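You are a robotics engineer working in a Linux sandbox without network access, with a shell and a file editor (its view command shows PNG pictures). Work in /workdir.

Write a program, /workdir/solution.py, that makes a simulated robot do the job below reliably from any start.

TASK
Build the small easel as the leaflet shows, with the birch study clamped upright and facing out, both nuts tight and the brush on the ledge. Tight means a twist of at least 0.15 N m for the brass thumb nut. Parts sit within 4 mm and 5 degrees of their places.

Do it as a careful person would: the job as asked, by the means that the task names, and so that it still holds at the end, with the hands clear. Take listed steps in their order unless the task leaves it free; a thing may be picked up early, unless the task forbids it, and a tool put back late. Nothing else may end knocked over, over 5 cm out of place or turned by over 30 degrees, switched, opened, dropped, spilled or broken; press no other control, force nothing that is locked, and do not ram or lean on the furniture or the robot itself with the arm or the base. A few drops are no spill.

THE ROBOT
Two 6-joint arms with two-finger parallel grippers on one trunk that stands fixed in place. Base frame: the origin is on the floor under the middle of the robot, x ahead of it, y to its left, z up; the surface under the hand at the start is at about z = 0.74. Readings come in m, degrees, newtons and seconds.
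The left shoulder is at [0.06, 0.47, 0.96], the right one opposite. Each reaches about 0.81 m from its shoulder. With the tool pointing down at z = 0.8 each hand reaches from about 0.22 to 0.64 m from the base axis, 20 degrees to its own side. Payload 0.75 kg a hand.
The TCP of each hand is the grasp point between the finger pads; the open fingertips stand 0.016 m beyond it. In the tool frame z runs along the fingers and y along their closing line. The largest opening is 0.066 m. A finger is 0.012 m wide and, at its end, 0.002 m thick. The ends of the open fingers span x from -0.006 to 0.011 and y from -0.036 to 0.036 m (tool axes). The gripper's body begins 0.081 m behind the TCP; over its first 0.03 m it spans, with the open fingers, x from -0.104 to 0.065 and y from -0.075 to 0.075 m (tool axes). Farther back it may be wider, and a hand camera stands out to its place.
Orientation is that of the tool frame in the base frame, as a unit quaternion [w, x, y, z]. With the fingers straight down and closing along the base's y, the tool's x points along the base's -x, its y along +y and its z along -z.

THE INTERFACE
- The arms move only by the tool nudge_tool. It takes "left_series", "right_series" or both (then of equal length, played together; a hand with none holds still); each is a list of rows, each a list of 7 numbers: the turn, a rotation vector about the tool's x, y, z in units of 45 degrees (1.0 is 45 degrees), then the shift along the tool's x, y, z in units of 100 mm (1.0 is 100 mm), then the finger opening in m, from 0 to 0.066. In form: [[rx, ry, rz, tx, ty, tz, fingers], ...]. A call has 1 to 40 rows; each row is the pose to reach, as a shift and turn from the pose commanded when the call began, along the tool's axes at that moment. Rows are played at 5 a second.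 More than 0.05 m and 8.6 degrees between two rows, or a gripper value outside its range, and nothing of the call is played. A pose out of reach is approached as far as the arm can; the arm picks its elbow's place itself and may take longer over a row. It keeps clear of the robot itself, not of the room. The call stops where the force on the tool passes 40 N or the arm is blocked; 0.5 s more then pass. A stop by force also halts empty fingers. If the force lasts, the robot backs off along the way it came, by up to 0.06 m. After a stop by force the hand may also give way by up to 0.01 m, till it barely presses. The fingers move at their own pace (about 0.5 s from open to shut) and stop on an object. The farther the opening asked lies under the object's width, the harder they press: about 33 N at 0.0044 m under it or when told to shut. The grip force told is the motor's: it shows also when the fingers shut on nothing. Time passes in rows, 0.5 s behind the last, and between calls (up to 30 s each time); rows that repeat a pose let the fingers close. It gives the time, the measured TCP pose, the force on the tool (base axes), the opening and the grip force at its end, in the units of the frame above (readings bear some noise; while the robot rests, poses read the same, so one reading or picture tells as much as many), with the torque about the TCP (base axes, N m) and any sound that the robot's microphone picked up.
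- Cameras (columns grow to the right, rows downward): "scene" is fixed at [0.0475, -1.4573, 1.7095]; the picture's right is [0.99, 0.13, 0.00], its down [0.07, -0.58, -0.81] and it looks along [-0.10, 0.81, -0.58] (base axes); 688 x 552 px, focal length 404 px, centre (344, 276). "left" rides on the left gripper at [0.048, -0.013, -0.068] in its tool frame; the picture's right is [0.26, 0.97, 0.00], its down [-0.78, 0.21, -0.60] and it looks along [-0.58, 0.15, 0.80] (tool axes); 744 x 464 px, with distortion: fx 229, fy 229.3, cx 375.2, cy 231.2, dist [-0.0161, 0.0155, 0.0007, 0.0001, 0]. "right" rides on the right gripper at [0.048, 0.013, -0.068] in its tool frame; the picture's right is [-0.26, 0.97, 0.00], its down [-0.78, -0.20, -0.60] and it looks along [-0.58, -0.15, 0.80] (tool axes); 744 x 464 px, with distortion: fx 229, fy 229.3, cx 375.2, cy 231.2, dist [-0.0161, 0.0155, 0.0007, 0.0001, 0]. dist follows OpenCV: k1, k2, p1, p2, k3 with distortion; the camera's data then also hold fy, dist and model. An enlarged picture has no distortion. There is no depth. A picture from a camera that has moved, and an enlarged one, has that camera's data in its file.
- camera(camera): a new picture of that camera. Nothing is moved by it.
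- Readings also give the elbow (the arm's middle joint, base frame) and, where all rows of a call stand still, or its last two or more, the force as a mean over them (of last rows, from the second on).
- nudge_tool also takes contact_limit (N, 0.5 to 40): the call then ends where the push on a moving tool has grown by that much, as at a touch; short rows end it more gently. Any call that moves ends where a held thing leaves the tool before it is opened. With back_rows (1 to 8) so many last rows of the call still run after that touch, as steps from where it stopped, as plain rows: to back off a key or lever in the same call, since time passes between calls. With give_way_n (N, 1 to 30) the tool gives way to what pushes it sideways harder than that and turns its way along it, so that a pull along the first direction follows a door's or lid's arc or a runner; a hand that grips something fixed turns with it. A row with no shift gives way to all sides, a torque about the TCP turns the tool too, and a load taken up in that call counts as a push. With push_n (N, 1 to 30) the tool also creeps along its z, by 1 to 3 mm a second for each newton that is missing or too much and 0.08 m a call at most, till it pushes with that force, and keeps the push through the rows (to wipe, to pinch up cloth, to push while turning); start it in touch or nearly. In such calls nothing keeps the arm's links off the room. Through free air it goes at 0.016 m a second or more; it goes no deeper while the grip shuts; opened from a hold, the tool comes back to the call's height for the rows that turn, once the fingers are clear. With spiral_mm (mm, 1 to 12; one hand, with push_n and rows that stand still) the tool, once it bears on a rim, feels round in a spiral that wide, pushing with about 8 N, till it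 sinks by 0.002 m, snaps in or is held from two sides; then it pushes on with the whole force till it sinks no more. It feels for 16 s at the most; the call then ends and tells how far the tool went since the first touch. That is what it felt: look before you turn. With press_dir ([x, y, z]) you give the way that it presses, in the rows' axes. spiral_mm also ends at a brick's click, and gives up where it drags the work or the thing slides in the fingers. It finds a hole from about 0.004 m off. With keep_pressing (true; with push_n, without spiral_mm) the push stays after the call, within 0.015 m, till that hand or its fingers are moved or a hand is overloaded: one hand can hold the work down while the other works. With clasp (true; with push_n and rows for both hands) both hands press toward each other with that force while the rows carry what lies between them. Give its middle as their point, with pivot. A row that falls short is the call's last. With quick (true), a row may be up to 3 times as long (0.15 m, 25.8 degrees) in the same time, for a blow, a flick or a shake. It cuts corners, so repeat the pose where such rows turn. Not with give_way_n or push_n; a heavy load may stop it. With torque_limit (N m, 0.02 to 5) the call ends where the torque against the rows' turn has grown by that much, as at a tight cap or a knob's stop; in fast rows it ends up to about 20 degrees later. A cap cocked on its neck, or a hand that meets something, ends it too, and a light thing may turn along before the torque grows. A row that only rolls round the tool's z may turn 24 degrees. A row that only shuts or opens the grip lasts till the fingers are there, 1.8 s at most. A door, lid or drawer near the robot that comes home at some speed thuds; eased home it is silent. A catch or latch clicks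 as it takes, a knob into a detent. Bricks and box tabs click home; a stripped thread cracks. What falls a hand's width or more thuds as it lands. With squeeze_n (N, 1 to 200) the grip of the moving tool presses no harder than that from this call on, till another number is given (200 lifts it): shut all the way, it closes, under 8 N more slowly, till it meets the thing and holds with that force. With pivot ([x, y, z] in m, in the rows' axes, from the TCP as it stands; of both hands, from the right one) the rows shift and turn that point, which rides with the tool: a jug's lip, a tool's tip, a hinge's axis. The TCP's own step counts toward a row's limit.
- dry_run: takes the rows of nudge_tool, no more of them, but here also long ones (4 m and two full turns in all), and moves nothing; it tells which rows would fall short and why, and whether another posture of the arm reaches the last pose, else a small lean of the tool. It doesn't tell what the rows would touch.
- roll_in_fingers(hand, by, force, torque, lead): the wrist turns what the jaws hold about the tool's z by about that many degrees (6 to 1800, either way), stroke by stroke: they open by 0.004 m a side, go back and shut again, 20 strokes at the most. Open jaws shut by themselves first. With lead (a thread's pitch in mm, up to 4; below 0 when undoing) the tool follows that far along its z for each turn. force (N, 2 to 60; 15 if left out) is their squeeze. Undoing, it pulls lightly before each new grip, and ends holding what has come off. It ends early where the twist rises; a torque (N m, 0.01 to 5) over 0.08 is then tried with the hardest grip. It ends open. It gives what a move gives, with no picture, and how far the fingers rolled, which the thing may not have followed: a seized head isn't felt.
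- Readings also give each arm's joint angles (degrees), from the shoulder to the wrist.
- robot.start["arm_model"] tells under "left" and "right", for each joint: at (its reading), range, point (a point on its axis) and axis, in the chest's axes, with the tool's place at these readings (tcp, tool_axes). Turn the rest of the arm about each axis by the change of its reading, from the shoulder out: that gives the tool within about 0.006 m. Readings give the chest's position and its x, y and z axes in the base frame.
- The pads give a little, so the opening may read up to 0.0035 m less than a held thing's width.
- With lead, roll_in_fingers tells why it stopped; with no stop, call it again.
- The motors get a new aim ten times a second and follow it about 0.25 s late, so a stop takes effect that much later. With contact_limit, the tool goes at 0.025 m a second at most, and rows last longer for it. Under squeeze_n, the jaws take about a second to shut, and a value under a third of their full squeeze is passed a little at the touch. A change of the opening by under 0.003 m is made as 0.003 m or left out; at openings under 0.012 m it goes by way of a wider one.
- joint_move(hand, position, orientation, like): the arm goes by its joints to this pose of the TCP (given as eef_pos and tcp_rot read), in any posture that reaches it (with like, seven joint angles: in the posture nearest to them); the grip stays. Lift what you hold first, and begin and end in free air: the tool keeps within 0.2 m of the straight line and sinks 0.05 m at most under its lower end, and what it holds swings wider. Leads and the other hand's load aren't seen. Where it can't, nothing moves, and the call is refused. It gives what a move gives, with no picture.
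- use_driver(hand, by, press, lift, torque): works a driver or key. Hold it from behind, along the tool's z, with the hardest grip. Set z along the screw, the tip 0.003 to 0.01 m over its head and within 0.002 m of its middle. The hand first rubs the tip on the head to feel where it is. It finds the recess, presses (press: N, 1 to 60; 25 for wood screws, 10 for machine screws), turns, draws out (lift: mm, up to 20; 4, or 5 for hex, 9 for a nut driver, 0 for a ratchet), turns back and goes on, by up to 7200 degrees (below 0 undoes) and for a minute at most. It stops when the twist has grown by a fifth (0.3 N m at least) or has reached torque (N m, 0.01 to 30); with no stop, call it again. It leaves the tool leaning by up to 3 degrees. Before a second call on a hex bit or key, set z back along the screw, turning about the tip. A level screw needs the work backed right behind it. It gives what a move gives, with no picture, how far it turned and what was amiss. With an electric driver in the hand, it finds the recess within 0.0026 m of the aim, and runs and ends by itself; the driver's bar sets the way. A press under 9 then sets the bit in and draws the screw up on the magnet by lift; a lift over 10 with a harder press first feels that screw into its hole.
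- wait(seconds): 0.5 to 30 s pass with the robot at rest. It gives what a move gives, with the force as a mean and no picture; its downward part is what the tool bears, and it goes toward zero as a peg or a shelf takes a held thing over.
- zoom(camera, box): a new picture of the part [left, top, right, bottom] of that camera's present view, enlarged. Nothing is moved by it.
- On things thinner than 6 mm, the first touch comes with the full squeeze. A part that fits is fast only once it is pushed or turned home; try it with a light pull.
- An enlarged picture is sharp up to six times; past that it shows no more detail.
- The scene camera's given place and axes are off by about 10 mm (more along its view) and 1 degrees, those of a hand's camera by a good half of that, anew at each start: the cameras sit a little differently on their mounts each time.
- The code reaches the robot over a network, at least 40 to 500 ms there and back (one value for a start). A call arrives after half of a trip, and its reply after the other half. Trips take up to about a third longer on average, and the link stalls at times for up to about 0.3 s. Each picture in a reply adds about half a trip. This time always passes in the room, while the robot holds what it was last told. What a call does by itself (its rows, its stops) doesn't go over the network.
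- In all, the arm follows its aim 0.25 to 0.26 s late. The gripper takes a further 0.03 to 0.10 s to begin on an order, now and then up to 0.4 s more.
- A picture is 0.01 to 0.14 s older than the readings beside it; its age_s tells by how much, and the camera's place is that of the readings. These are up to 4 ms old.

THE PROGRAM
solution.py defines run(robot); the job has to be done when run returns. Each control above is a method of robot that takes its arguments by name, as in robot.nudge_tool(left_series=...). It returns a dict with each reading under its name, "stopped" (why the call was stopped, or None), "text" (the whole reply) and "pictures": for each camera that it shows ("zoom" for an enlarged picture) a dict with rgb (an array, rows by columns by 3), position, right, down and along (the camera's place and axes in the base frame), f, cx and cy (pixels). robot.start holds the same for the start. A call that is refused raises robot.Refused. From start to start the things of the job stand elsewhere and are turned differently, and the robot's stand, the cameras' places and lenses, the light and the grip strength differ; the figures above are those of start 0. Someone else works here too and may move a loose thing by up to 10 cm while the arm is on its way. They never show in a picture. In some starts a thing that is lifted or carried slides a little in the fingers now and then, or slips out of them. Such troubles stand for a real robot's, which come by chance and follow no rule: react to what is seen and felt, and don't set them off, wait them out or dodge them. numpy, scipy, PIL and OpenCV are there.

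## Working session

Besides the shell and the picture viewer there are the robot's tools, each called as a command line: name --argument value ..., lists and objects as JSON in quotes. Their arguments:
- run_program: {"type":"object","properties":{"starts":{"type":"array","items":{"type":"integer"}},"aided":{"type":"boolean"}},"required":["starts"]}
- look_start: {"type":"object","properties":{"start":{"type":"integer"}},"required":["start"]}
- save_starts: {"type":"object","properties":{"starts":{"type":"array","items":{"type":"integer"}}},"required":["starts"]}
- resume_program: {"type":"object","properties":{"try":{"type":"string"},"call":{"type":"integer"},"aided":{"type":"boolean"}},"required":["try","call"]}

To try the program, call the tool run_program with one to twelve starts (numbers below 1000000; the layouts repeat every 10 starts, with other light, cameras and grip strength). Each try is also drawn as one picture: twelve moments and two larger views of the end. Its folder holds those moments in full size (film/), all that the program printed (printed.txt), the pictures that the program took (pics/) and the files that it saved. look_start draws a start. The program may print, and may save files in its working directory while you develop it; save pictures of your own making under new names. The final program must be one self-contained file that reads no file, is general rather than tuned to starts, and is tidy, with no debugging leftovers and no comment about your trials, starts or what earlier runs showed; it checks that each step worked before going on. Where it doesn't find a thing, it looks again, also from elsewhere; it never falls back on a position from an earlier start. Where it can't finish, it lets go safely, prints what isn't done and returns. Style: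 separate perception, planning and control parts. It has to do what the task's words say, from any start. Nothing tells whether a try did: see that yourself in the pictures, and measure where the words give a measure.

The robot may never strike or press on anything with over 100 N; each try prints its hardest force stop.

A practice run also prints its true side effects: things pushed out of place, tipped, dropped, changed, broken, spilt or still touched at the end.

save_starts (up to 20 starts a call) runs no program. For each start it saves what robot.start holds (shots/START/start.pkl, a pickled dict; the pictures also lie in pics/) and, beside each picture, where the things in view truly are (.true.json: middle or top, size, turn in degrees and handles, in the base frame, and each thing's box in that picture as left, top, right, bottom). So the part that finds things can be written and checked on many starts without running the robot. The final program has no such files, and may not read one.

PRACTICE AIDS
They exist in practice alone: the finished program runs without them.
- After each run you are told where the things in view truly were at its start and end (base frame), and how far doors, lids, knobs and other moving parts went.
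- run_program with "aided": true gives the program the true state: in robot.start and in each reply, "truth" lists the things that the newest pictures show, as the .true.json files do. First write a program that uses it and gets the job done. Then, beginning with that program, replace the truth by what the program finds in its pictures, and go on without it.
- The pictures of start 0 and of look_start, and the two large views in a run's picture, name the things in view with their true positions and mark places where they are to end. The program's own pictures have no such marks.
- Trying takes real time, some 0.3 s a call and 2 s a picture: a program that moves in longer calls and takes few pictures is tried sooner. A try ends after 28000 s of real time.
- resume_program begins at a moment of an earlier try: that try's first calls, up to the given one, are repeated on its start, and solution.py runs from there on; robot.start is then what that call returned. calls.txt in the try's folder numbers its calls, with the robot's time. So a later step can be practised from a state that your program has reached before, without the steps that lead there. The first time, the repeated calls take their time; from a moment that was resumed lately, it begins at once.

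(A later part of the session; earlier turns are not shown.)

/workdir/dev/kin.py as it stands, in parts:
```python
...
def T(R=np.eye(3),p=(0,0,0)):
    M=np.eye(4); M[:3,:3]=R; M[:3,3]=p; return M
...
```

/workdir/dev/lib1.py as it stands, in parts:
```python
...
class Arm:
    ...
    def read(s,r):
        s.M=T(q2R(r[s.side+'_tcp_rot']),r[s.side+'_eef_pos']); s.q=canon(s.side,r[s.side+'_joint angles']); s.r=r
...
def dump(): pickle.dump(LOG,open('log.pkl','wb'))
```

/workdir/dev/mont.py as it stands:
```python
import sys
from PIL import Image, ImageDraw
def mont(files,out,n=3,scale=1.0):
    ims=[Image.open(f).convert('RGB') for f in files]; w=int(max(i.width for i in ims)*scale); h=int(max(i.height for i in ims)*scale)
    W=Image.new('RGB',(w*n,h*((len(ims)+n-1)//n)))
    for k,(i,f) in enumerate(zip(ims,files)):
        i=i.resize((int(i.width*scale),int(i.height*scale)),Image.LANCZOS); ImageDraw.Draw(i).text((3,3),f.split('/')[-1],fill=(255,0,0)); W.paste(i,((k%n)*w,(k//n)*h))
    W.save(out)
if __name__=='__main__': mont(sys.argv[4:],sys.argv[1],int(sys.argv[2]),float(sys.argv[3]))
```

View /workdir/pics/m.png

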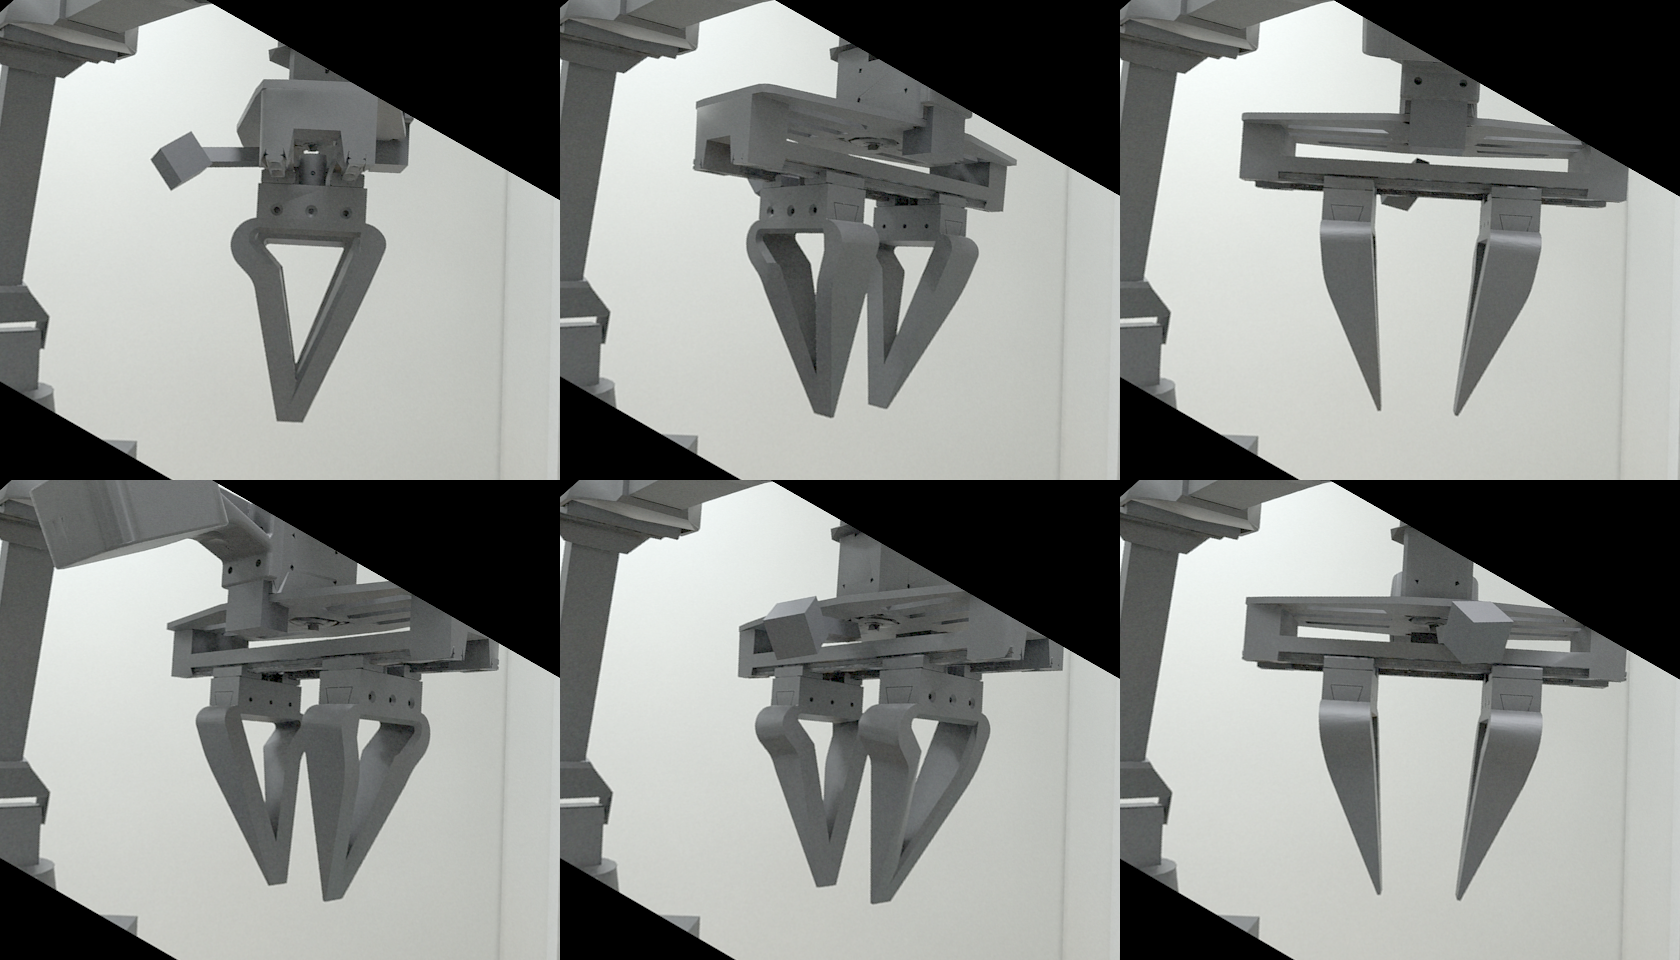

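View /workdir/pics/m2.png

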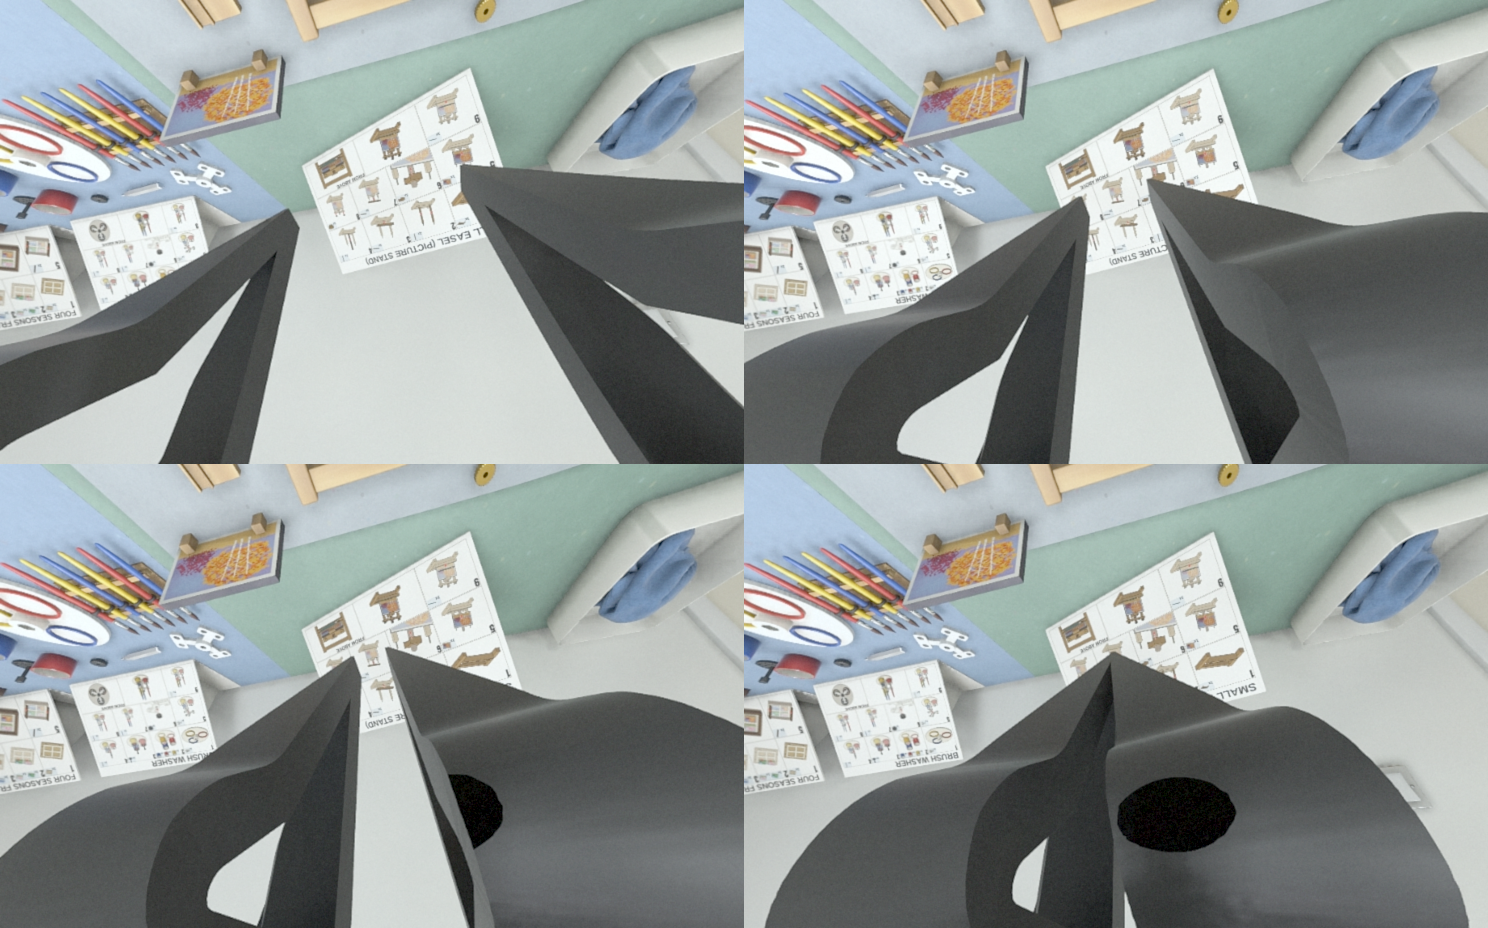

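```bash
mkdir -p /workdir/src && cd /workdir/src && cat > a_geometry.py <<'E'
import cv2
import numpy as np
from scipy.spatial.transform import Rotation

# ============================================================================
# GEOMETRY. Lengths are in metres and angles in degrees. A pose is a 4 x 4
# matrix. A twist is (shift, rotation vector in radians) in the pose's own axes.
# ============================================================================

EX, EY, EZ = np.eye(3)


def unit(v):
    v = np.asarray(v, float)
    return v / np.maximum(np.linalg.norm(v, axis=-1, keepdims=True), 1e-12)


def shift(x=0.0, y=0.0, z=0.0):
    m = np.eye(4)
    m[:3, 3] = x, y, z
    return m


def pose(rotation, position):
    m = np.eye(4)
    m[:3, :3], m[:3, 3] = rotation[:3, :3], position
    return m


def skew(v):
    return np.array([[0, -v[2], v[1]], [v[2], 0, -v[0]], [-v[1], v[0], 0.0]])


def turn(vector):
    """The pose that turns by a rotation vector."""
    m = np.eye(4)
    m[:3, :3] = cv2.Rodrigues(np.radians(np.asarray(vector, float)))[0]
    return m


def rx(angle):
    return turn(EX * angle)


def ry(angle):
    return turn(EY * angle)


def rz(angle):
    return turn(EZ * angle)


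def turn_of(m):
    """The rotation vector of a pose."""
    return Rotation.from_matrix(m[:3, :3]).as_rotvec(degrees=True)


def inv(m):
    return pose(m[:3, :3].T, -m[:3, :3].T @ m[:3, 3])


def apply(m, points):
    return np.asarray(points, float) @ m[:3, :3].T + m[:3, 3]


def from_twist(twist):
    return pose(turn(np.degrees(twist[3:])), twist[:3])


def to_twist(m):
    return np.r_[m[:3, 3], np.radians(turn_of(m))]


def adjoint(m):
    """Carries a twist from the axes of m into those of its parent."""
    a = np.zeros((6, 6))
    a[:3, :3] = a[3:, 3:] = m[:3, :3]
    a[:3, 3:] = skew(m[:3, 3]) @ m[:3, :3]
    return a


def spread(millimetres, degrees):
    """Covariance of a twist from standard deviations (one or three of each)."""
    return np.diag(np.r_[np.ones(3) * millimetres / 1000, np.radians(np.ones(3) * degrees)] ** 2)


def angle_between(a, b):
    return float(np.degrees(np.arccos(np.clip(unit(a) @ unit(b), -1, 1))))


def apart(a, b):
    """Distance and angle between two poses."""
    cosine = (np.trace(a[:3, :3].T @ b[:3, :3]) - 1) / 2
    return float(np.linalg.norm(a[:3, 3] - b[:3, 3])), float(np.degrees(np.arccos(np.clip(cosine, -1, 1))))


def blend(a, b, share):
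    """The pose part of the way from a to b."""
    return pose(a @ turn(turn_of(inv(a) @ b) * share), a[:3, 3] + (b - a)[:3, 3] * share)


def heading(m):
    return float(np.degrees(np.arctan2(m[1, 0], m[0, 0])))


def wrap(angle):
    return (angle + 180.0) % 360.0 - 180.0


E
cat > c_edges.py <<'E'
# ============================================================================
# PERCEPTION 1: fitting a shape's edges to a picture
# ============================================================================


def ramp(value, low, high):
    return np.clip((value - low) / (high - low), 0.0, 1.0)


class Picture:
    """An undistorted picture with its pinhole model."""

    def __init__(self, data, tint=(0.0, 0.0)):
        rgb = np.ascontiguousarray(data["rgb"])
        self.f, self.centre = float(data["f"]), np.array([data["cx"], data["cy"]], float)
        if "dist" in data:
            given = np.array([[self.f, 0, data["cx"]], [0, data["fy"], data["cy"]], [0, 0, 1]])
            wanted = np.array([[self.f, 0, data["cx"]], [0, self.f, data["cy"]], [0, 0, 1]])
            rgb = cv2.undistort(rgb, given, np.array(data["dist"], float), None, wanted)
        self.centre -= 0.5
        self.rgb = cv2.GaussianBlur(rgb.astype(np.float32), (0, 0), 0.7)
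        self.size = np.array(rgb.shape[1::-1])
        self.tint = np.array(tint, float)
        self.black = 0.25 * float(np.percentile(self.rgb[::4, ::4].max(axis=2), 90))

    def project(self, points):
        return points[..., :2] / np.maximum(points[..., 2:], 1e-4) * self.f + self.centre

    def contains(self, pixels, margin=0):
        return np.all((pixels >= margin) & (pixels <= self.size - 1 - margin), axis=-1)

    def sample(self, pixels):
        """Colours at a two-dimensional array of pixels."""
        return cv2.remap(self.rgb, pixels.astype(np.float32), None, cv2.INTER_LINEAR, borderMode=cv2.BORDER_REPLICATE)

    def hues(self, colours):
        """Warmth and greenness, both zero for the work board's grey."""
        red, green, blue = np.moveaxis(np.log(colours + 6.0), -1, 0)
        return red - blue - self.tint[0], green - (red + blue) / 2 - self.tint[1]

    def looks_like(self, material, colours):
        """How well colours suit a material, from 0 to 1."""
        warmth, greenness = self.hues(colours)
        lit = ramp(colours.max(axis=-1), 0.6 * self.black, 1.3 * self.black)
        if material == "wood":
            return ramp(warmth, 0.18, 0.36)
        if material == "brass":
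            return np.maximum(ramp(warmth, 0.2, 0.4), ramp(colours.min(axis=-1), 235, 250))
        if material == "teal":
            return ramp(-warmth, 0.2, 0.45) * ramp(greenness, 0.03, 0.15)
        if material == "board":
            return ramp(-np.abs(warmth), -0.25, -0.13) * ramp(-np.abs(greenness), -0.12, -0.07) * lit
        if material == "finger":
            return ramp(-colours.max(axis=-1), -2.4 * self.black, -1.4 * self.black) * ramp(-np.abs(warmth), -0.6, -0.4)
        if material == "robot":
            return (1 - lit) * ramp(-warmth, -0.45, -0.3)
        return np.ones_like(warmth)


def hidden(points, solids):
    """Which points (camera axes) lie behind one of the convex solids (planes, camera axes)."""
    result = np.zeros(len(points), bool)
    for planes, centre, radius in solids:
        along = np.clip(points @ centre / np.einsum("ij,ij->i", points, points), 0, 1)
        near = np.flatnonzero(~result & (np.linalg.norm(points * along[:, None] - centre, axis=1) < radius))
        if len(near):
            rate = points[near] @ planes[:, :3].T
            rate[np.abs(rate) < 1e-9] = 1e-9
            reach = planes[:, 3] / rate
            enter = np.where(rate < 0, reach, 0.0).max(axis=1)
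            leave = np.where(rate > 0, reach, 1.0).min(axis=1)
            result[near] = enter < leave
    return result


class Outline:
    """The edge points of a shape that a picture should show, at one pose of the shape."""

    def __init__(self, picture, shape, place, others=(), spacing=4.0):
        self.picture, self.shape = picture, shape
        eye = inv(place)[:3, 3]
        local, outward, against_air, seen = shape.contour(eye)
        points = apply(place, local)
        pixels = picture.project(points)
        ahead = picture.project(points + shape.direction @ place[:3, :3].T * 1e-4) - pixels
        pace = np.linalg.norm(ahead, axis=1) * shape.pitch / 1e-4
        stride = np.maximum(1, np.round(spacing / np.maximum(pace, 0.05))).astype(int)
        seen &= (points[:, 2] > 0.012) & picture.contains(pixels, 4) & (shape.rank % stride == stride // 2)
        index = np.flatnonzero(seen)
        index = index[~hidden(points[index], list(others) + shape.solids_at(place))]
        self.index, self.pixels, self.points = index, pixels[index], points[index]
        self.against_air, self.edge = against_air[index], shape.edge[index]
        self.tangent = unit(ahead[index])
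        normal = self.tangent[:, ::-1] * [1, -1]
        out = picture.project(self.points + outward[index] @ place[:3, :3].T * 1e-4) - self.pixels
        self.normal = normal * np.where(np.einsum("ij,ij->i", normal, out) < 0, -1, 1)[:, None]
        depth = self.points[:, 2:]
        slope = np.c_[self.normal, -np.einsum("ij,ij->i", self.normal, self.points[:, :2] / depth)]
        slope = (slope * picture.f / depth) @ place[:3, :3]
        self.jacobian = np.c_[slope, np.cross(local[index], slope)]
        self.scale = picture.f / depth[:, 0]

    def __len__(self):
        return len(self.index)

    def search(self, reach, keep=4):
        """Finds the best steps in colour within reach pixels across each point."""
        picture, offsets = self.picture, np.arange(-reach - 4, reach + 5)
        line = self.pixels[:, None] + offsets[None, :, None] * self.normal[:, None]
        colours = sum(picture.sample(line + s * self.tangent[:, None]) for s in (-1.5, 0, 1.5)) / 3
        change = colours[:, 2:] - colours[:, :-2]
        grey = change.mean(axis=2)
        size = np.sqrt(grey ** 2 + 1.5 * ((change - grey[..., None]) ** 2).sum(axis=2))
        before, here, after = size[:, 2:-4], size[:, 3:-3], size[:, 4:-2]
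        inner = (colours[:, 1:-7] + colours[:, 2:-6]) / 2
        outer = (colours[:, 6:-2] + colours[:, 7:-1]) / 2
        contrast = here / (colours[:, 4:-4].mean(axis=2) + 30)
        score = ramp(contrast, 0.02, 0.09) * (0.75 + 0.25 * ramp(contrast, 0.09, 0.3))
        score *= (here >= before) & (here > after) & picture.contains(line[:, 4:-4], 2)
        material = self.shape.material
        inside, outside = picture.looks_like(material, inner), picture.looks_like(material, outer)
        if material == "finger":
            score *= inside * ramp(outer.mean(axis=2) / (inner.mean(axis=2) + 3), 1.15, 1.6)
        elif material != "any":
            beyond = 0.1 if material == "board" else 0.55
            score *= inside * np.where(self.against_air[:, None], 1 - (1 - beyond) * outside, 0.4 + 0.6 * outside)
        if material not in ("finger", "any"):
            score *= 1 - 0.7 * picture.looks_like("robot", outer)
        fine = 0.5 * (before - after) / np.minimum(before - 2 * here + after, -1e-6)
        best = np.argsort(-score, axis=1)[:, :keep]
        self.offset = np.take_along_axis(offsets[4:-4] + np.clip(fine, -0.5, 0.5), best, axis=1)
        self.score = np.take_along_axis(score, best, axis=1)
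        return self

    def match(self, twist, tolerance):
        """For each point the nearest step's offset, and how well it agrees."""
        miss = self.offset - (self.jacobian @ twist)[:, None]
        width = np.hypot(tolerance, self.scale * self.shape.slack[self.index])[:, None]
        agree = self.score * np.exp(-0.5 * (miss / width) ** 2)
        best = agree.argmax(axis=1)[:, None]
        return np.take_along_axis(self.offset, best, axis=1)[:, 0], np.take_along_axis(agree, best, axis=1)[:, 0]

    def weights(self, agree):
        """Inverse variances; the points of one edge share its error."""
        count = np.bincount(self.edge, agree)[self.edge]
        shared = 0.25 ** 2 + (self.scale * self.shape.slack[self.index]) ** 2
        return agree / (0.5 ** 2 + count * shared)

    def guesses(self, root, reach, rng):
        """Twists that explain the steps well, drawn from the covariance root @ root.T."""
        basis, grid = self.jacobian @ root, np.arange(-reach, reach + 1)
        rows = np.arange(len(self))[:: max(1, len(self) // 160)]
        basis, miss = basis[rows], self.offset[rows, :, None] - grid
        width = max(1.5, reach / 8)
        trials = rng.normal(size=(2500, 6)) * 1.2
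        trials[0] = 0
        curvature = basis.T @ basis / len(rows)
        while True:
            table = (self.score[rows, :, None] * np.exp(-0.5 * (miss / width) ** 2)).max(axis=1)
            table[:, [0, -1]] = 0
            at = np.clip(np.rint(trials @ basis.T), -reach, reach).astype(int) + reach
            value = table[np.arange(len(rows)), at].mean(axis=1) - 0.004 * (trials ** 2).sum(axis=1)
            order = np.argsort(-value)[:300]
            moves, leaders = trials[order] @ basis.T, []
            free = np.ones(len(order), bool)
            while free.any() and len(leaders) < 12:
                first = np.flatnonzero(free)[0]
                leaders.append(trials[order[first]])
                free &= np.sqrt(((moves - moves[first]) ** 2).mean(axis=1)) > 1.5 * width
            if width <= 1.5:
                return [root @ leader for leader in leaders[:3]]
            step = np.linalg.cholesky(np.linalg.inv(np.eye(6) * 2 + curvature * 4 / width ** 2))
            noise = rng.normal(size=(len(leaders), 150, 6)) @ step.T
            noise[:, 0] = 0
            trials = (np.array(leaders)[:, None] + noise).reshape(-1, 6)
            width = max(1.5, width * 0.65)


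class Fit:
    """A shape's pose in a camera's axes, as the edges and a prior guess give it."""

    def __init__(self, picture, shape, prior, covariance, others, start, tolerances):
        self.place, self.quality, self.count, self.value = start, 0.0, 0, -1.0
        stiffness = np.linalg.inv(covariance)
        for tolerance in tolerances:
            self.outline = outline = Outline(picture, shape, self.place, others)
            self.count = len(outline)
            if self.count < 6:
                return
            outline.search(int(3 + 2 * tolerance))
            back, twist = to_twist(inv(self.place) @ prior), np.zeros(6)
            for _ in range(4):
                offset, agree = outline.match(twist, tolerance)
                weighted = outline.jacobian.T * outline.weights(agree)
                self.information, pull = weighted @ outline.jacobian, weighted @ offset
                twist = np.linalg.solve(self.information + stiffness, pull + stiffness @ back)
            self.place = self.place @ from_twist(twist)
            self.pull = pull - self.information @ twist
        self.agree = outline.match(twist, 1.0)[1]
        self.quality = float(self.agree.mean())
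        self.surprise = float((twist - back) @ stiffness @ (twist - back))
        self.value = self.quality - 0.003 * self.surprise


def fit_shape(picture, shape, prior, covariance, others=()):
    """The best Fit near the prior pose, or None where too little of the shape is in view."""
    outline = Outline(picture, shape, prior, others)
    if len(outline) < 8:
        return None
    covariance = covariance + spread(0.02, 0.005)
    root = np.linalg.cholesky(covariance)
    doubt = float(np.percentile(np.linalg.norm(outline.jacobian @ root, axis=1), 80))
    if doubt < 1.2:
        fits = [Fit(picture, shape, prior, covariance, others, prior, (1.8, 0.9))]
    else:
        reach = int(min(3 * doubt + 4, 70))
        twists = outline.search(reach, keep=6).guesses(root, reach, np.random.default_rng(0))
        steps = (4.0, 2.5, 1.5, 0.9) if doubt > 5 else (2.5, 1.5, 0.9)
        fits = [Fit(picture, shape, prior, covariance, others, prior @ from_twist(t), steps) for t in twists]
    best = max(fits, key=lambda fit: fit.value * min(1.0, fit.count / (0.7 * len(outline))))
    best.doubt = doubt
    return best if best.count >= 6 else None


E
cat > b_shape.py <<'E'
# ============================================================================
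# SHAPES of the easel's parts and of the robot's hand
# ============================================================================


class Shape:
    """Convex solids, and points along their edges. Builders take millimetres."""

    def __init__(self, material, pitch=1.5):
        self.material, self.pitch = material, pitch / 1000
        self.solids, self.corners, self.rows = [], [], []

    def line(self, frame, a, b, first, second, radius=0.0, side=0, slack=0.12):
        """An edge between two faces' normals, or one side (1 or -1) of a round rod."""
        a, b = apply(frame, np.array([a, b]) / 1000)
        first, second = np.array([first, second]) @ frame[:3, :3].T
        count = max(1, int(np.linalg.norm(b - a) / self.pitch - 0.5))
        inset = 0 if side else radius / 1000 * (first + second) / (1 + first @ second)
        points = a - inset + (b - a) * ((np.arange(count) + 1.0) / (count + 1))[:, None]
        facts = np.r_[unit(b - a), first, second, radius / 1000, side, (slack + 0.12 * radius * (not side)) / 1000]
        self.rows.append(np.c_[points, np.tile(facts, (count, 1)), np.arange(count)])

    def solid(self, corners, planes):
        centre = corners.mean(axis=0)
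        self.solids.append((planes, centre, np.linalg.norm(corners - centre, axis=1).max()))
        self.corners.append(corners)

    def loft(self, sections, frame=np.eye(4), radius=0.3, edges=True, slack=0.12):
        """A convex solid through rectangles (z, x0, x1, y0, y1)."""
        rings = np.array([[(x0, y0, z), (x1, y0, z), (x1, y1, z), (x0, y1, z)] for z, x0, x1, y0, y1 in sections], float)
        faces = unit(np.cross(np.roll(rings, -1, axis=1)[:-1] - rings[:-1], rings[1:] - rings[:-1]))
        normals = np.vstack([faces.reshape(-1, 3), -EZ, EZ]) @ frame[:3, :3].T
        corners = apply(frame, rings.reshape(-1, 3) / 1000)
        self.solid(corners, np.c_[normals, (corners @ normals.T).max(axis=0) - (0.25 + 0.45 * radius) / 1000])
        if edges:
            layers = np.vstack([[[-EZ] * 4], faces, [[EZ] * 4]])
            for level, ring in enumerate(rings):
                for k in range(4):
                    if level in (0, len(rings) - 1):
                        self.line(frame, ring[k], ring[(k + 1) % 4], layers[level, k], layers[level + 1, k], radius, 0, slack)
                    if level:
                        self.line(frame, rings[level - 1, k], ring[k], layers[level, k], layers[level, k - 1], radius, 0, slack)
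        return self

    def box(self, x, y, z, **options):
        return self.loft([(z[0], *x, *y), (z[1], *x, *y)], **options)

    def rim(self, outline, z, up, frame=np.eye(4), hole=True, slack=0.12):
        """The rim of a hole, or of a disc, in a face that looks up (1) or down (-1)."""
        start = len(self.rows)
        for a, b in zip(outline, np.roll(outline, -1, axis=0)):
            wall = unit([b[1] - a[1], a[0] - b[0], 0]) * (-1 if hole else 1)
            self.line(frame, [*a, z], [*b, z], EZ * up, wall, slack=slack)
        if len(outline) > 4:
            arcs = np.array_split(np.vstack(self.rows[start:]), 4)
            self.rows[start:] = [np.c_[arc[:, :-1], np.arange(len(arc))] for arc in arcs]
        return self

    def rod(self, profile, frame=np.eye(4), edges=True, slack=0.15):
        """A round solid through circles (z, radius)."""
        around = np.c_[circle(1, 12), np.zeros(12)]
        normals = np.vstack([around, -EZ, EZ]) @ frame[:3, :3].T
        for (z0, r0), (z1, r1) in zip(profile, profile[1:]):
            rings = [around * min(r0, r1) + EZ * z for z in (z0, z1)]
            corners = apply(frame, np.vstack(rings) / 1000)
            self.solid(corners, np.c_[normals, (corners @ normals.T).max(axis=0) - 0.0003 - min(r0, r1) * 5e-5])
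            for side in (1, -1) if edges else ():
                self.line(frame, (0, 0, z0), (0, 0, z1), EX, EY, r0, side, slack)
                row = self.rows[-1]
                row[:, 12] = np.linspace(r0, r1, len(row) + 2)[1:-1] / 1000
        return self

    def done(self):
        """Drops the edge points at which two solids join, and packs the rest."""
        rows = np.vstack(self.rows) if self.rows else np.zeros((0, 16))
        edge = np.repeat(np.arange(len(self.rows)), [len(row) for row in self.rows]).astype(int)
        keep = np.ones(len(rows), bool)
        for out, back in ((rows[:, 6:9], rows[:, 9:12]), (rows[:, 9:12], rows[:, 6:9])):
            probe = rows[:, :3] + out * (rows[:, 12:13] + 0.0015) - back * 0.001
            for planes, _, _ in self.solids:
                inside = (probe @ planes[:, :3].T < planes[:, 3]).all(axis=1)
                own = ((rows[:, :3] - (out + back) * 0.001) @ planes[:, :3].T < planes[:, 3]).all(axis=1)
                keep &= ~inside | own | (rows[:, 13] != 0)
        self.keep = keep
        rows, self.edge = rows[keep], edge[keep]
        self.point, self.direction, self.first, self.second = np.split(rows[:, :12], 4, axis=1)
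        self.radius, self.side, self.slack, self.rank = rows[:, 12], rows[:, 13], rows[:, 14], rows[:, 15].astype(int)
        return self

    def solids_at(self, place, grow=0.0):
        result = []
        for planes, centre, radius in self.solids:
            normals = planes[:, :3] @ place[:3, :3].T
            result.append((np.c_[normals, planes[:, 3] + normals @ place[:3, 3] + grow], apply(place, centre), radius + 2 * grow))
        return result

    def contour(self, eye):
        """Seen from eye: the edge points, their outward sides, which are silhouettes, which show."""
        sight = unit(eye - self.point)
        first, second = (np.einsum("ij,ij->i", sight, normal) for normal in (self.first, self.second))
        round_rod = self.side != 0
        against_air = (np.minimum(first, second) < 0.03) | round_rod
        across, middle = unit(np.cross(sight, self.direction)), unit(self.first + self.second)
        sign = np.where(round_rod, self.side, np.sign(np.einsum("ij,ij->i", across, middle)))
        outward = np.where(against_air[:, None], across * sign[:, None], middle)
        seen = (np.maximum(first, second) > 0.08) | round_rod
        seen &= np.abs(np.einsum("ij,ij->i", sight, self.direction)) < 0.97
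        if self.material in ("finger", "board"):
            seen &= against_air
        return self.point + outward * self.radius[:, None], outward, against_air, seen


def rectangle(x, y, half_x, half_y):
    return np.array([(-1, -1), (1, -1), (1, 1), (-1, 1)]) * (half_x, half_y) + (x, y)


def circle(radius, count, y=0.0):
    angles = np.arange(count) * 2 * np.pi / count
    return np.c_[np.cos(angles) * radius, np.sin(angles) * radius + y]


def span(half, middle=0.0):
    return middle - half, middle + half


E
cat > ../dev/parts_p.py <<'E'
# parametric parts (mm) for offline measuring
P0=dict(fx=92.5,fy0=95,fy1=116,fz=28,fr=2.0, sx=-25,sz=41.5,tilt=15,bw=17,bl=95,bh=40,bxo=0,hx=8.6,hy=9.6,gap=70,cx0=66,cx1=86,cz0=4,cz1=22,cr=1.0,
  ul=205,uc0=4,ut0=2,uc1=5,ut1=2.5,sr=2.8,ml=250,mc0=4,mt0=2,mc1=6,mt1=3,
  lx0=-41,lx1=17,lt=12,lh=21,lr0=-37.5,lr1=-24.5,lr2=-21,lh2=18,lhx=9,lhy=10,
  kx0=-34,kx1=22,kt=17,kl=8,kf=5,kb=5,khx=9,khy=10,
  rhx=9.5,rhy=10.5,rr=4,
  nr=12.0,nt=11.3,nh=3,nz=4,nhub=7,
  tx0=-1,tx1=8.5,ty=1,bx0=-24,bx1=17.5,by0=1.5,by1=16,
  bd=175,bwid=370)
def make(p):
    class Q: pass
    q=Q(); q.__dict__.update(p); S={}
    E=shift(q.sx/1000,0,q.sz/1000)@ry(q.tilt)
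    s=Shape('wood')
    for y in ((q.fy0,q.fy1),(-q.fy1,-q.fy0)): s.box(span(q.fx),y,(0,q.fz),radius=q.fr)
    s.box(span(q.bw,q.bxo),span(q.bl),(-q.bh,0),frame=E).box((q.cx0,q.cx1),span(q.fy0+1),(q.cz0,q.cz1),radius=q.cr)
    for y in (-q.gap,0,q.gap): s.rim(rectangle(0,y,q.hx,q.hy),0,1,E)
    S['base']=s.done()
    def post(l,c0,t0,c1,t1): return Shape('wood').loft([(0,*span(8-t0),*span(9-t0)),(c0,-8,8,-9,9),(l-c1,-8,8,-9,9),(l,*span(8-t1),*span(9-t1))])
    S['upright']=post(q.ul,q.uc0,q.ut0,q.uc1,q.ut1).rod([(q.ul,q.sr),(230,q.sr)]).rim(circle(2.2,8),231,1,hole=False,slack=.3).done()
    S['mast']=post(q.ml,q.mc0,q.mt0,q.mc1,q.mt1).done()
    s=Shape('wood').box((q.lx0,q.lx1),span(105),(0,q.lt)).box((q.lx0,q.lr0),span(105),(q.lt-2,q.lh)).box((q.lr1,q.lr2),span(105),(q.lt-2,q.lh2))
    for y in (-q.gap,0,q.gap):
        s.rim(rectangle(0,y,q.lhx,q.lhy),q.lt,1).rim(rectangle(0,y,q.lhx,q.lhy),0,-1)
    S['ledge']=s.done()
    s=Shape('wood').box((q.kx0,q.kx1),span(25),(0,25-q.kl)).box((q.kx0,q.kx0+q.kf),span(25),(-q.kl,2)).box((q.kx1-q.kb,q.kx1),span(25),(-q.kl,2))
    S['clamp']=s.rim(rectangle(0,0,q.khx,q.khy),25-q.kl,1).done()
    s=Shape('wood').box(span(15),span(90),(0,14))
    for z,up in ((14,1),(0,-1)):
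        s.rim(rectangle(0,0,q.rhx,q.rhy),z,up).rim(circle(q.rr,16,q.gap),z,up).rim(circle(q.rr,16,-q.gap),z,up)
    S['rail']=s.done()
    s=Shape('brass').rod([(q.nz+.7,q.nr),(15.3,q.nr)],slack=.3).rod([(0,q.nhub),(q.nz+1,q.nhub)])
    s.rim(circle(q.nr,32),15.4,1,hole=False,slack=.3).rim(circle(q.nr,32),q.nz+.6,-1,hole=False,slack=.3).rim(circle(q.nh,12),16,1).rim(circle(q.nhub,20),0,-1,hole=False).rim(circle(q.nh,12),0,-1)
    S['nut']=s.done()
    S['board']=Shape('board',4).box(span(q.bd),span(q.bwid),(-11,0)).done()
    S['study']=Shape('any').box(span(6),span(90),(0,125)).done()
    for n,sg in (('finger+',1),('finger-',-1)):
        S[n]=Shape('finger',1).loft([(-30,q.bx0,q.bx1,*sorted((sg*q.by0,sg*q.by1))),(16,q.tx0,q.tx1,*sorted((0,sg*q.ty)))],radius=0.0).done()
    return S
def overlay(pic,items,name=None,scale=1):
    im=np.clip(pic.rgb,0,255).astype(np.uint8)
    if scale!=1: im=cv2.resize(im,None,fx=scale,fy=scale,interpolation=cv2.INTER_CUBIC)
    for o,ag in items:
        for k,u in enumerate(o.pixels):
            c=(0,0,255) if ag is None else ((0,200,0) if ag[k]>.3 else (255,0,0))
            cv2.circle(im,tuple(int(v) for v in np.rint(((u+.5)*scale-.5)*8)),8,c,-1,cv2.LINE_AA,3)
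    if name: cv2.putText(im,name,(5,18),0,.6,(255,0,255),2)
    return im
def sheet(ims,fn,n=3,scale=1):
    while len(ims)%n: ims=ims+[ims[0]*0]
    h=max(i.shape[0] for i in ims); w=max(i.shape[1] for i in ims)
    ims=[np.pad(i,((0,h-i.shape[0]),(0,w-i.shape[1]),(0,0))) for i in ims]
    W=np.vstack([np.hstack(ims[k:k+n]) for k in range(0,len(ims),n)])
    cv2.imwrite(fn,cv2.resize(W,None,fx=scale,fy=scale,interpolation=cv2.INTER_AREA)[...,::-1])
def campose(p): 
    u,_,v=np.linalg.svd(np.c_[p['right'],p['down'],p['along']]); return pose(u@v,p['position'])
E
cd /workdir; cat > dev/t1.py <<'E'
import pickle,time
for f in ('src/a_geometry.py','src/b_shape.py','src/c_edges.py','dev/parts_p.py'): exec(open(f).read())
np.set_printoptions(precision=2,suppress=True,linewidth=160)
S=make(P0)
L=[e for e in pickle.load(open('runs/005_start5/log.pkl','rb')) if e[0]=='pic']
ims=[]
for e in L[1:10:2]+L[0:1]:
    pic=Picture(e[3],(-.1,0)); C=campose(e[3]); X=inv(C)@shift(.457,-.12,.751)
    A=adjoint(inv(X)); cov=A@spread(8,2.5)@A.T
    t=time.time(); f=fit_shape(pic,S['base'],X,cov)
    print(f.quality,f.count,f.doubt,time.time()-t,to_twist(X@inv(f.place))*[1e3,1e3,1e3,57.3,57.3,57.3])
    ims.append(overlay(pic,[(Outline(pic,S['base'],f.place),None)]))
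sheet(ims,'pics/m.png',2)
E
python3 dev/t1.py
```

```text
0.3279307795851947 1415 35.893753063063166 0.26328063011169434 [-1.65 -1.26  7.93 -0.18  0.97 -2.14]
0.2479572373200018 1191 36.87103950526979 0.20392441749572754 [-3.15  0.65  7.77  0.2   1.88 -2.07]
0.29989199171744796 1103 37.556871311371914 0.20324969291687012 [-1.36 -3.43  7.39  1.09  0.66 -2.44]
0.3692829903212142 901 35.75977657127494 0.1919412612915039 [-3.95 -4.12  9.37  0.07 -0.25 -2.15]
0.41353135258302537 1110 37.13684067239677 0.21121811866760254 [-17.46 -13.99   7.19  -0.69  -0.09   0.22]
0.35168149464880627 676 17.755947577300876 0.11617088317871094 [-3.63 -5.44  6.49 -1.46  1.3  -1.71]
```

View /workdir/pics/m.png

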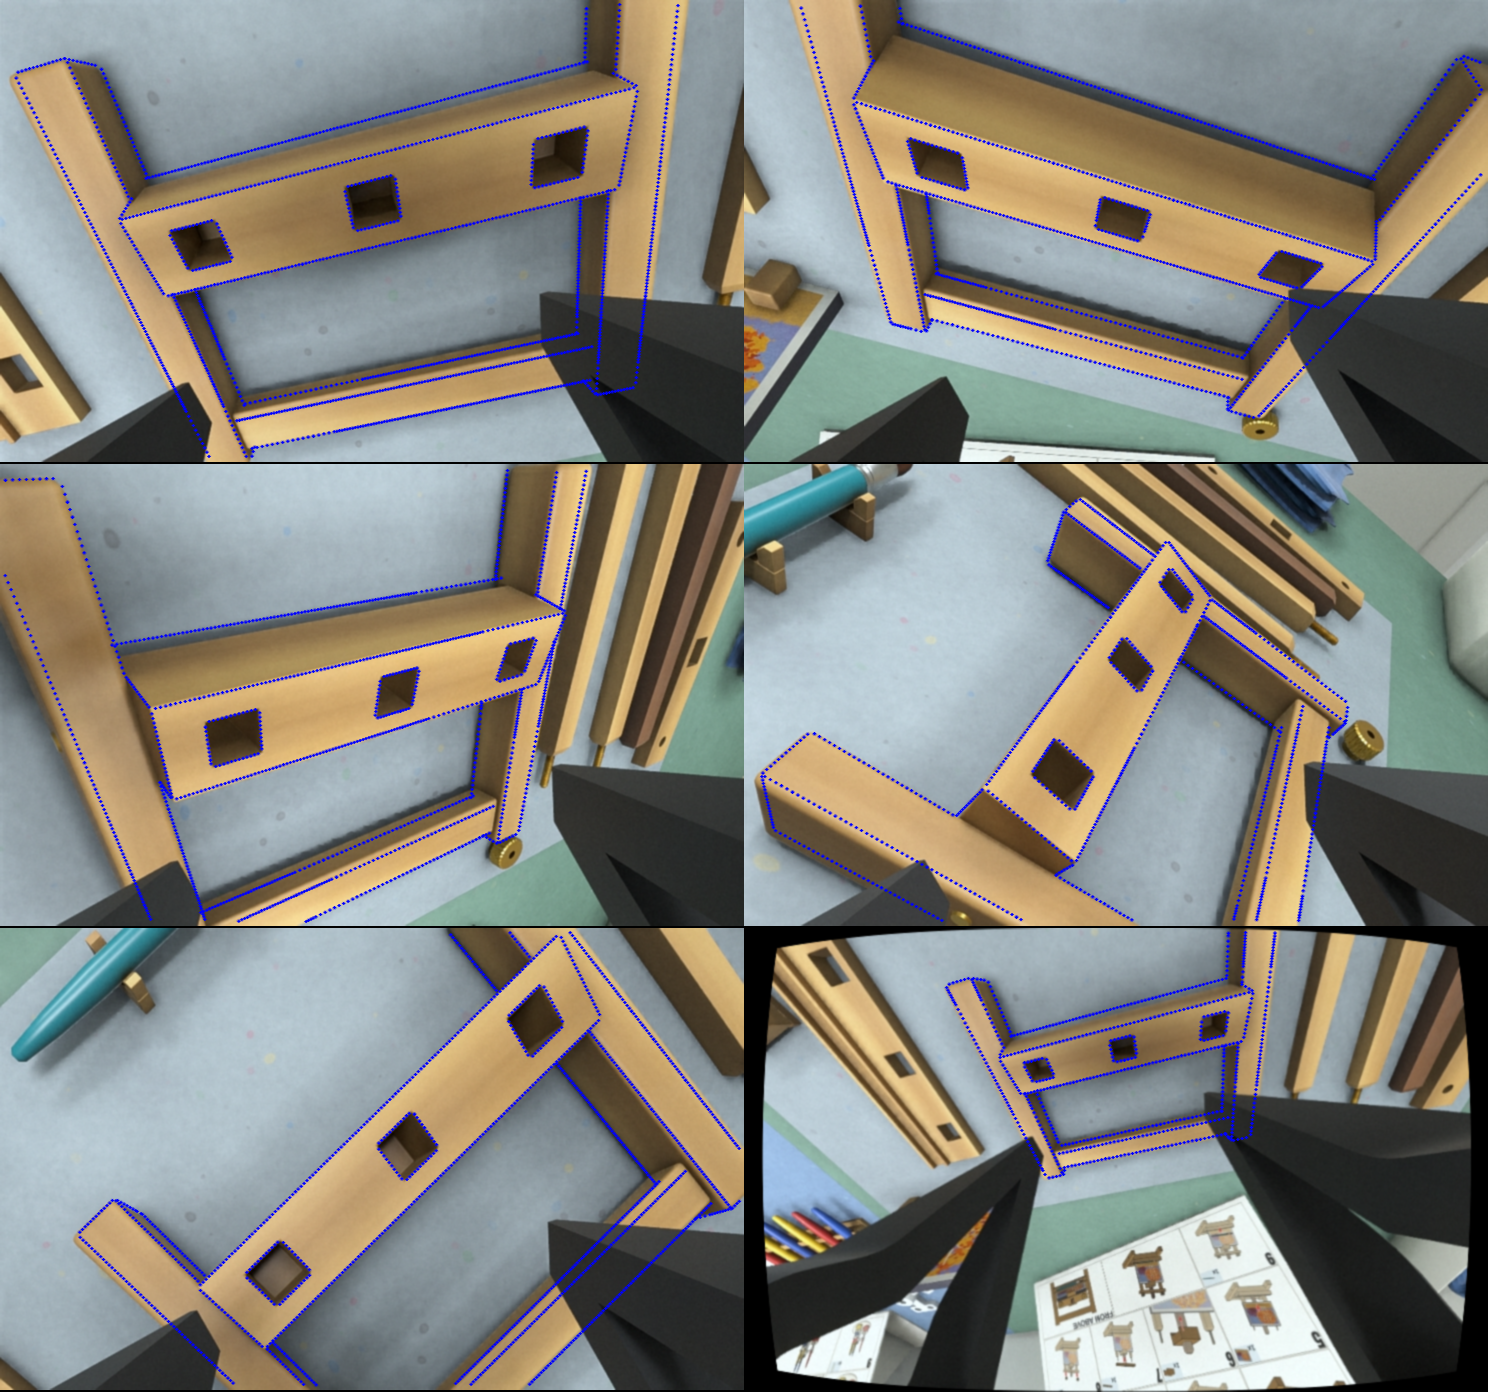

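```bash
cd /workdir; cat > dev/ba.py <<'E'
import pickle,time,json,sys
for f in ('src/a_geometry.py','src/b_shape.py','src/c_edges.py','dev/parts_p.py'): exec(open(f).read())
np.set_printoptions(precision=2,suppress=True,linewidth=160)
def adjust(p,obs,free,tols=(8,6,4,3,2,1.5,1,1,1),sig=3.0):
    """obs: list of [pic, [(name, offset)], place]"""
    for tol in tols:
        S=make(p); D={}
        for k in free:
            for eps in (1e-3,-1e-3):
                S2=make({**p,k:p[k]+eps})
                if all(len(S2[n].point)==len(S[n].point) for n in S): break
            D[k]=(S2,eps)
        n=len(free); H=np.eye(n+6*len(obs))*1e-3; H[:n,:n]=np.eye(n)/sig**2; g=np.zeros(len(H)); qs=[]
        for j,o in enumerate(obs):
            pic,parts,place=o[:3]; H[n+6*j:n+6*j+6,n+6*j:n+6*j+6]+=np.linalg.inv(spread(20,5))
            for name,off,*pc in parts:
                if pc: pic=pc[0]
                X=place@off; occ=[s for nm,of,*pc2 in parts if of is not off and (not pc or pc2[0] is pic) for s in S[nm].solids_at(place@of)]
                ol=Outline(pic,S[name],X,occ).search(int(3+2*tol)); d,a=ol.match(np.zeros(6),tol); w=ol.weights(a); qs.append(a.mean())
                J=np.zeros((len(ol),len(H))); J[:,n+6*j:n+6*j+6]=ol.jacobian@adjoint(inv(off))
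                for i,k in enumerate(free):
                    S2,eps=D[k]; u=pic.project(apply(X,S2[name].contour(inv(X)[:3,3])[0][ol.index]))
                    J[:,i]=np.clip(((u-ol.pixels)*ol.normal).sum(1)/eps,-30,30)
                H+=(J.T*w)@J; g+=(J.T*w)@d
        x=np.linalg.solve(H,g)
        for i,k in enumerate(free): p[k]+=x[i]
        for j,o in enumerate(obs): o[2]=o[2]@from_twist(x[n+6*j:n+6*j+6])
    sd=np.sqrt(np.diag(np.linalg.inv(H)))
    print('  '.join(f'{k}={p[k]:.2f}({sd[i]:.2f})' for i,k in enumerate(free))); print('q',np.array(qs))
def show(p,obs,fn,n=3,scale=.8):
    S=make(p); ims=[]
    for pic,parts,place,*_ in obs:
        it=[]
        for name,off in parts:
            ol=Outline(pic,S[name],place@off,spacing=6).search(5); it.append((ol,ol.match(np.zeros(6),1)[1]))
        ims.append(overlay(pic,it))
    sheet(ims,fn,n,scale)
def start(p,e,name,W,cov=None,mm=8,deg=2.5):
    pic=Picture(e[3],(-.1,0)); X=inv(campose(e[3]))@W; A=adjoint(inv(X))
    f=fit_shape(pic,make(p)[name],X,A@spread(mm,deg)@A.T+(0 if cov is None else cov))
    return [pic,[(name,np.eye(4))],X if f is None else f.place]
def pics(run,tag): return [e for e in pickle.load(open(f'runs/{run}/log.pkl','rb')) if e[0]=='pic' and e[2] in tag]
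import os
p=dict(P0); 
if os.path.exists('dev/p.json'): p.update(json.load(open('dev/p.json')))
def save(): json.dump(p,open('dev/p.json','w'))
E
cat > dev/t2.py <<'E'
exec(open('dev/ba.py').read())
p.update(fy1=117,bh=36,cx0=68,cz0=6)
obs=[start(p,e,'base',shift(.457,-.12,.751)) for e in pics('005_start5',['base'])]
adjust(p,obs,'fy0 fy1 fz fr sx sz tilt bw bl bh hx hy gap cx0 cx1 cz0 cz1'.split())
show(p,obs[1::2],'pics/m.png',3,.6)
B=shift(.459,-.116,0)@rz(3)@shift(-.44,.12,0)
o2=[start(p,e,'ledge',B@shift(.405,-.334,.751)@rz(91)@shift(.012,0,0)) for e in pics('005_start5',['ledge'])]
adjust(p,o2,'lx0 lx1 lt lh lh2 lr0 lr1 lr2 lhx lhy gap'.split())
o3=[start(p,e,'clamp',B@shift(.339,-.421,.759)@rz(103)@shift(.006,0,0)) for e in pics('005_start5',['clamp'])]
adjust(p,o3,'kx0 kx1 kl khx khy'.split())
show(p,o2[1::2]+o3[1::2],'pics/m2.png',3,.6)
save()
E
python3 dev/t2.py; python3 dev/mont.py pics/m3.png 1 1 pics/m.png pics/m2.png
```

```text
fy0=95.53(0.27)  fy1=119.39(0.13)  fz=26.30(0.32)  fr=1.48(0.55)  sx=-25.42(0.09)  sz=39.94(0.21)  tilt=10.85(0.20)  bw=17.09(0.05)  bl=95.16(0.17)  bh=35.23(0.26)  hx=8.36(0.03)  hy=9.43(0.03)  gap=70.28(0.13)  cx0=60.92(0.28)  cx1=85.05(0.35)  cz0=3.63(0.49)  cz1=22.25(0.43)
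q [0.77 0.76 0.83 0.77 0.78 0.82 0.79 0.69 0.79 0.7 ]
lx0=-42.71(0.12)  lx1=15.08(0.09)  lt=13.47(0.29)  lh=20.47(0.35)  lh2=20.37(0.31)  lr0=-39.53(0.12)  lr1=-24.84(0.11)  lr2=-21.87(0.11)  lhx=8.75(0.04)  lhy=9.82(0.05)  gap=70.02(0.08)
q [0.63 0.54 0.8  0.79 0.8  0.77]
kx0=-29.20(0.15)  kx1=26.96(0.11)  kl=6.40(0.14)  khx=7.33(0.07)  khy=9.58(0.06)
q [0.82 0.58 0.72 0.63 0.78 0.62]
```

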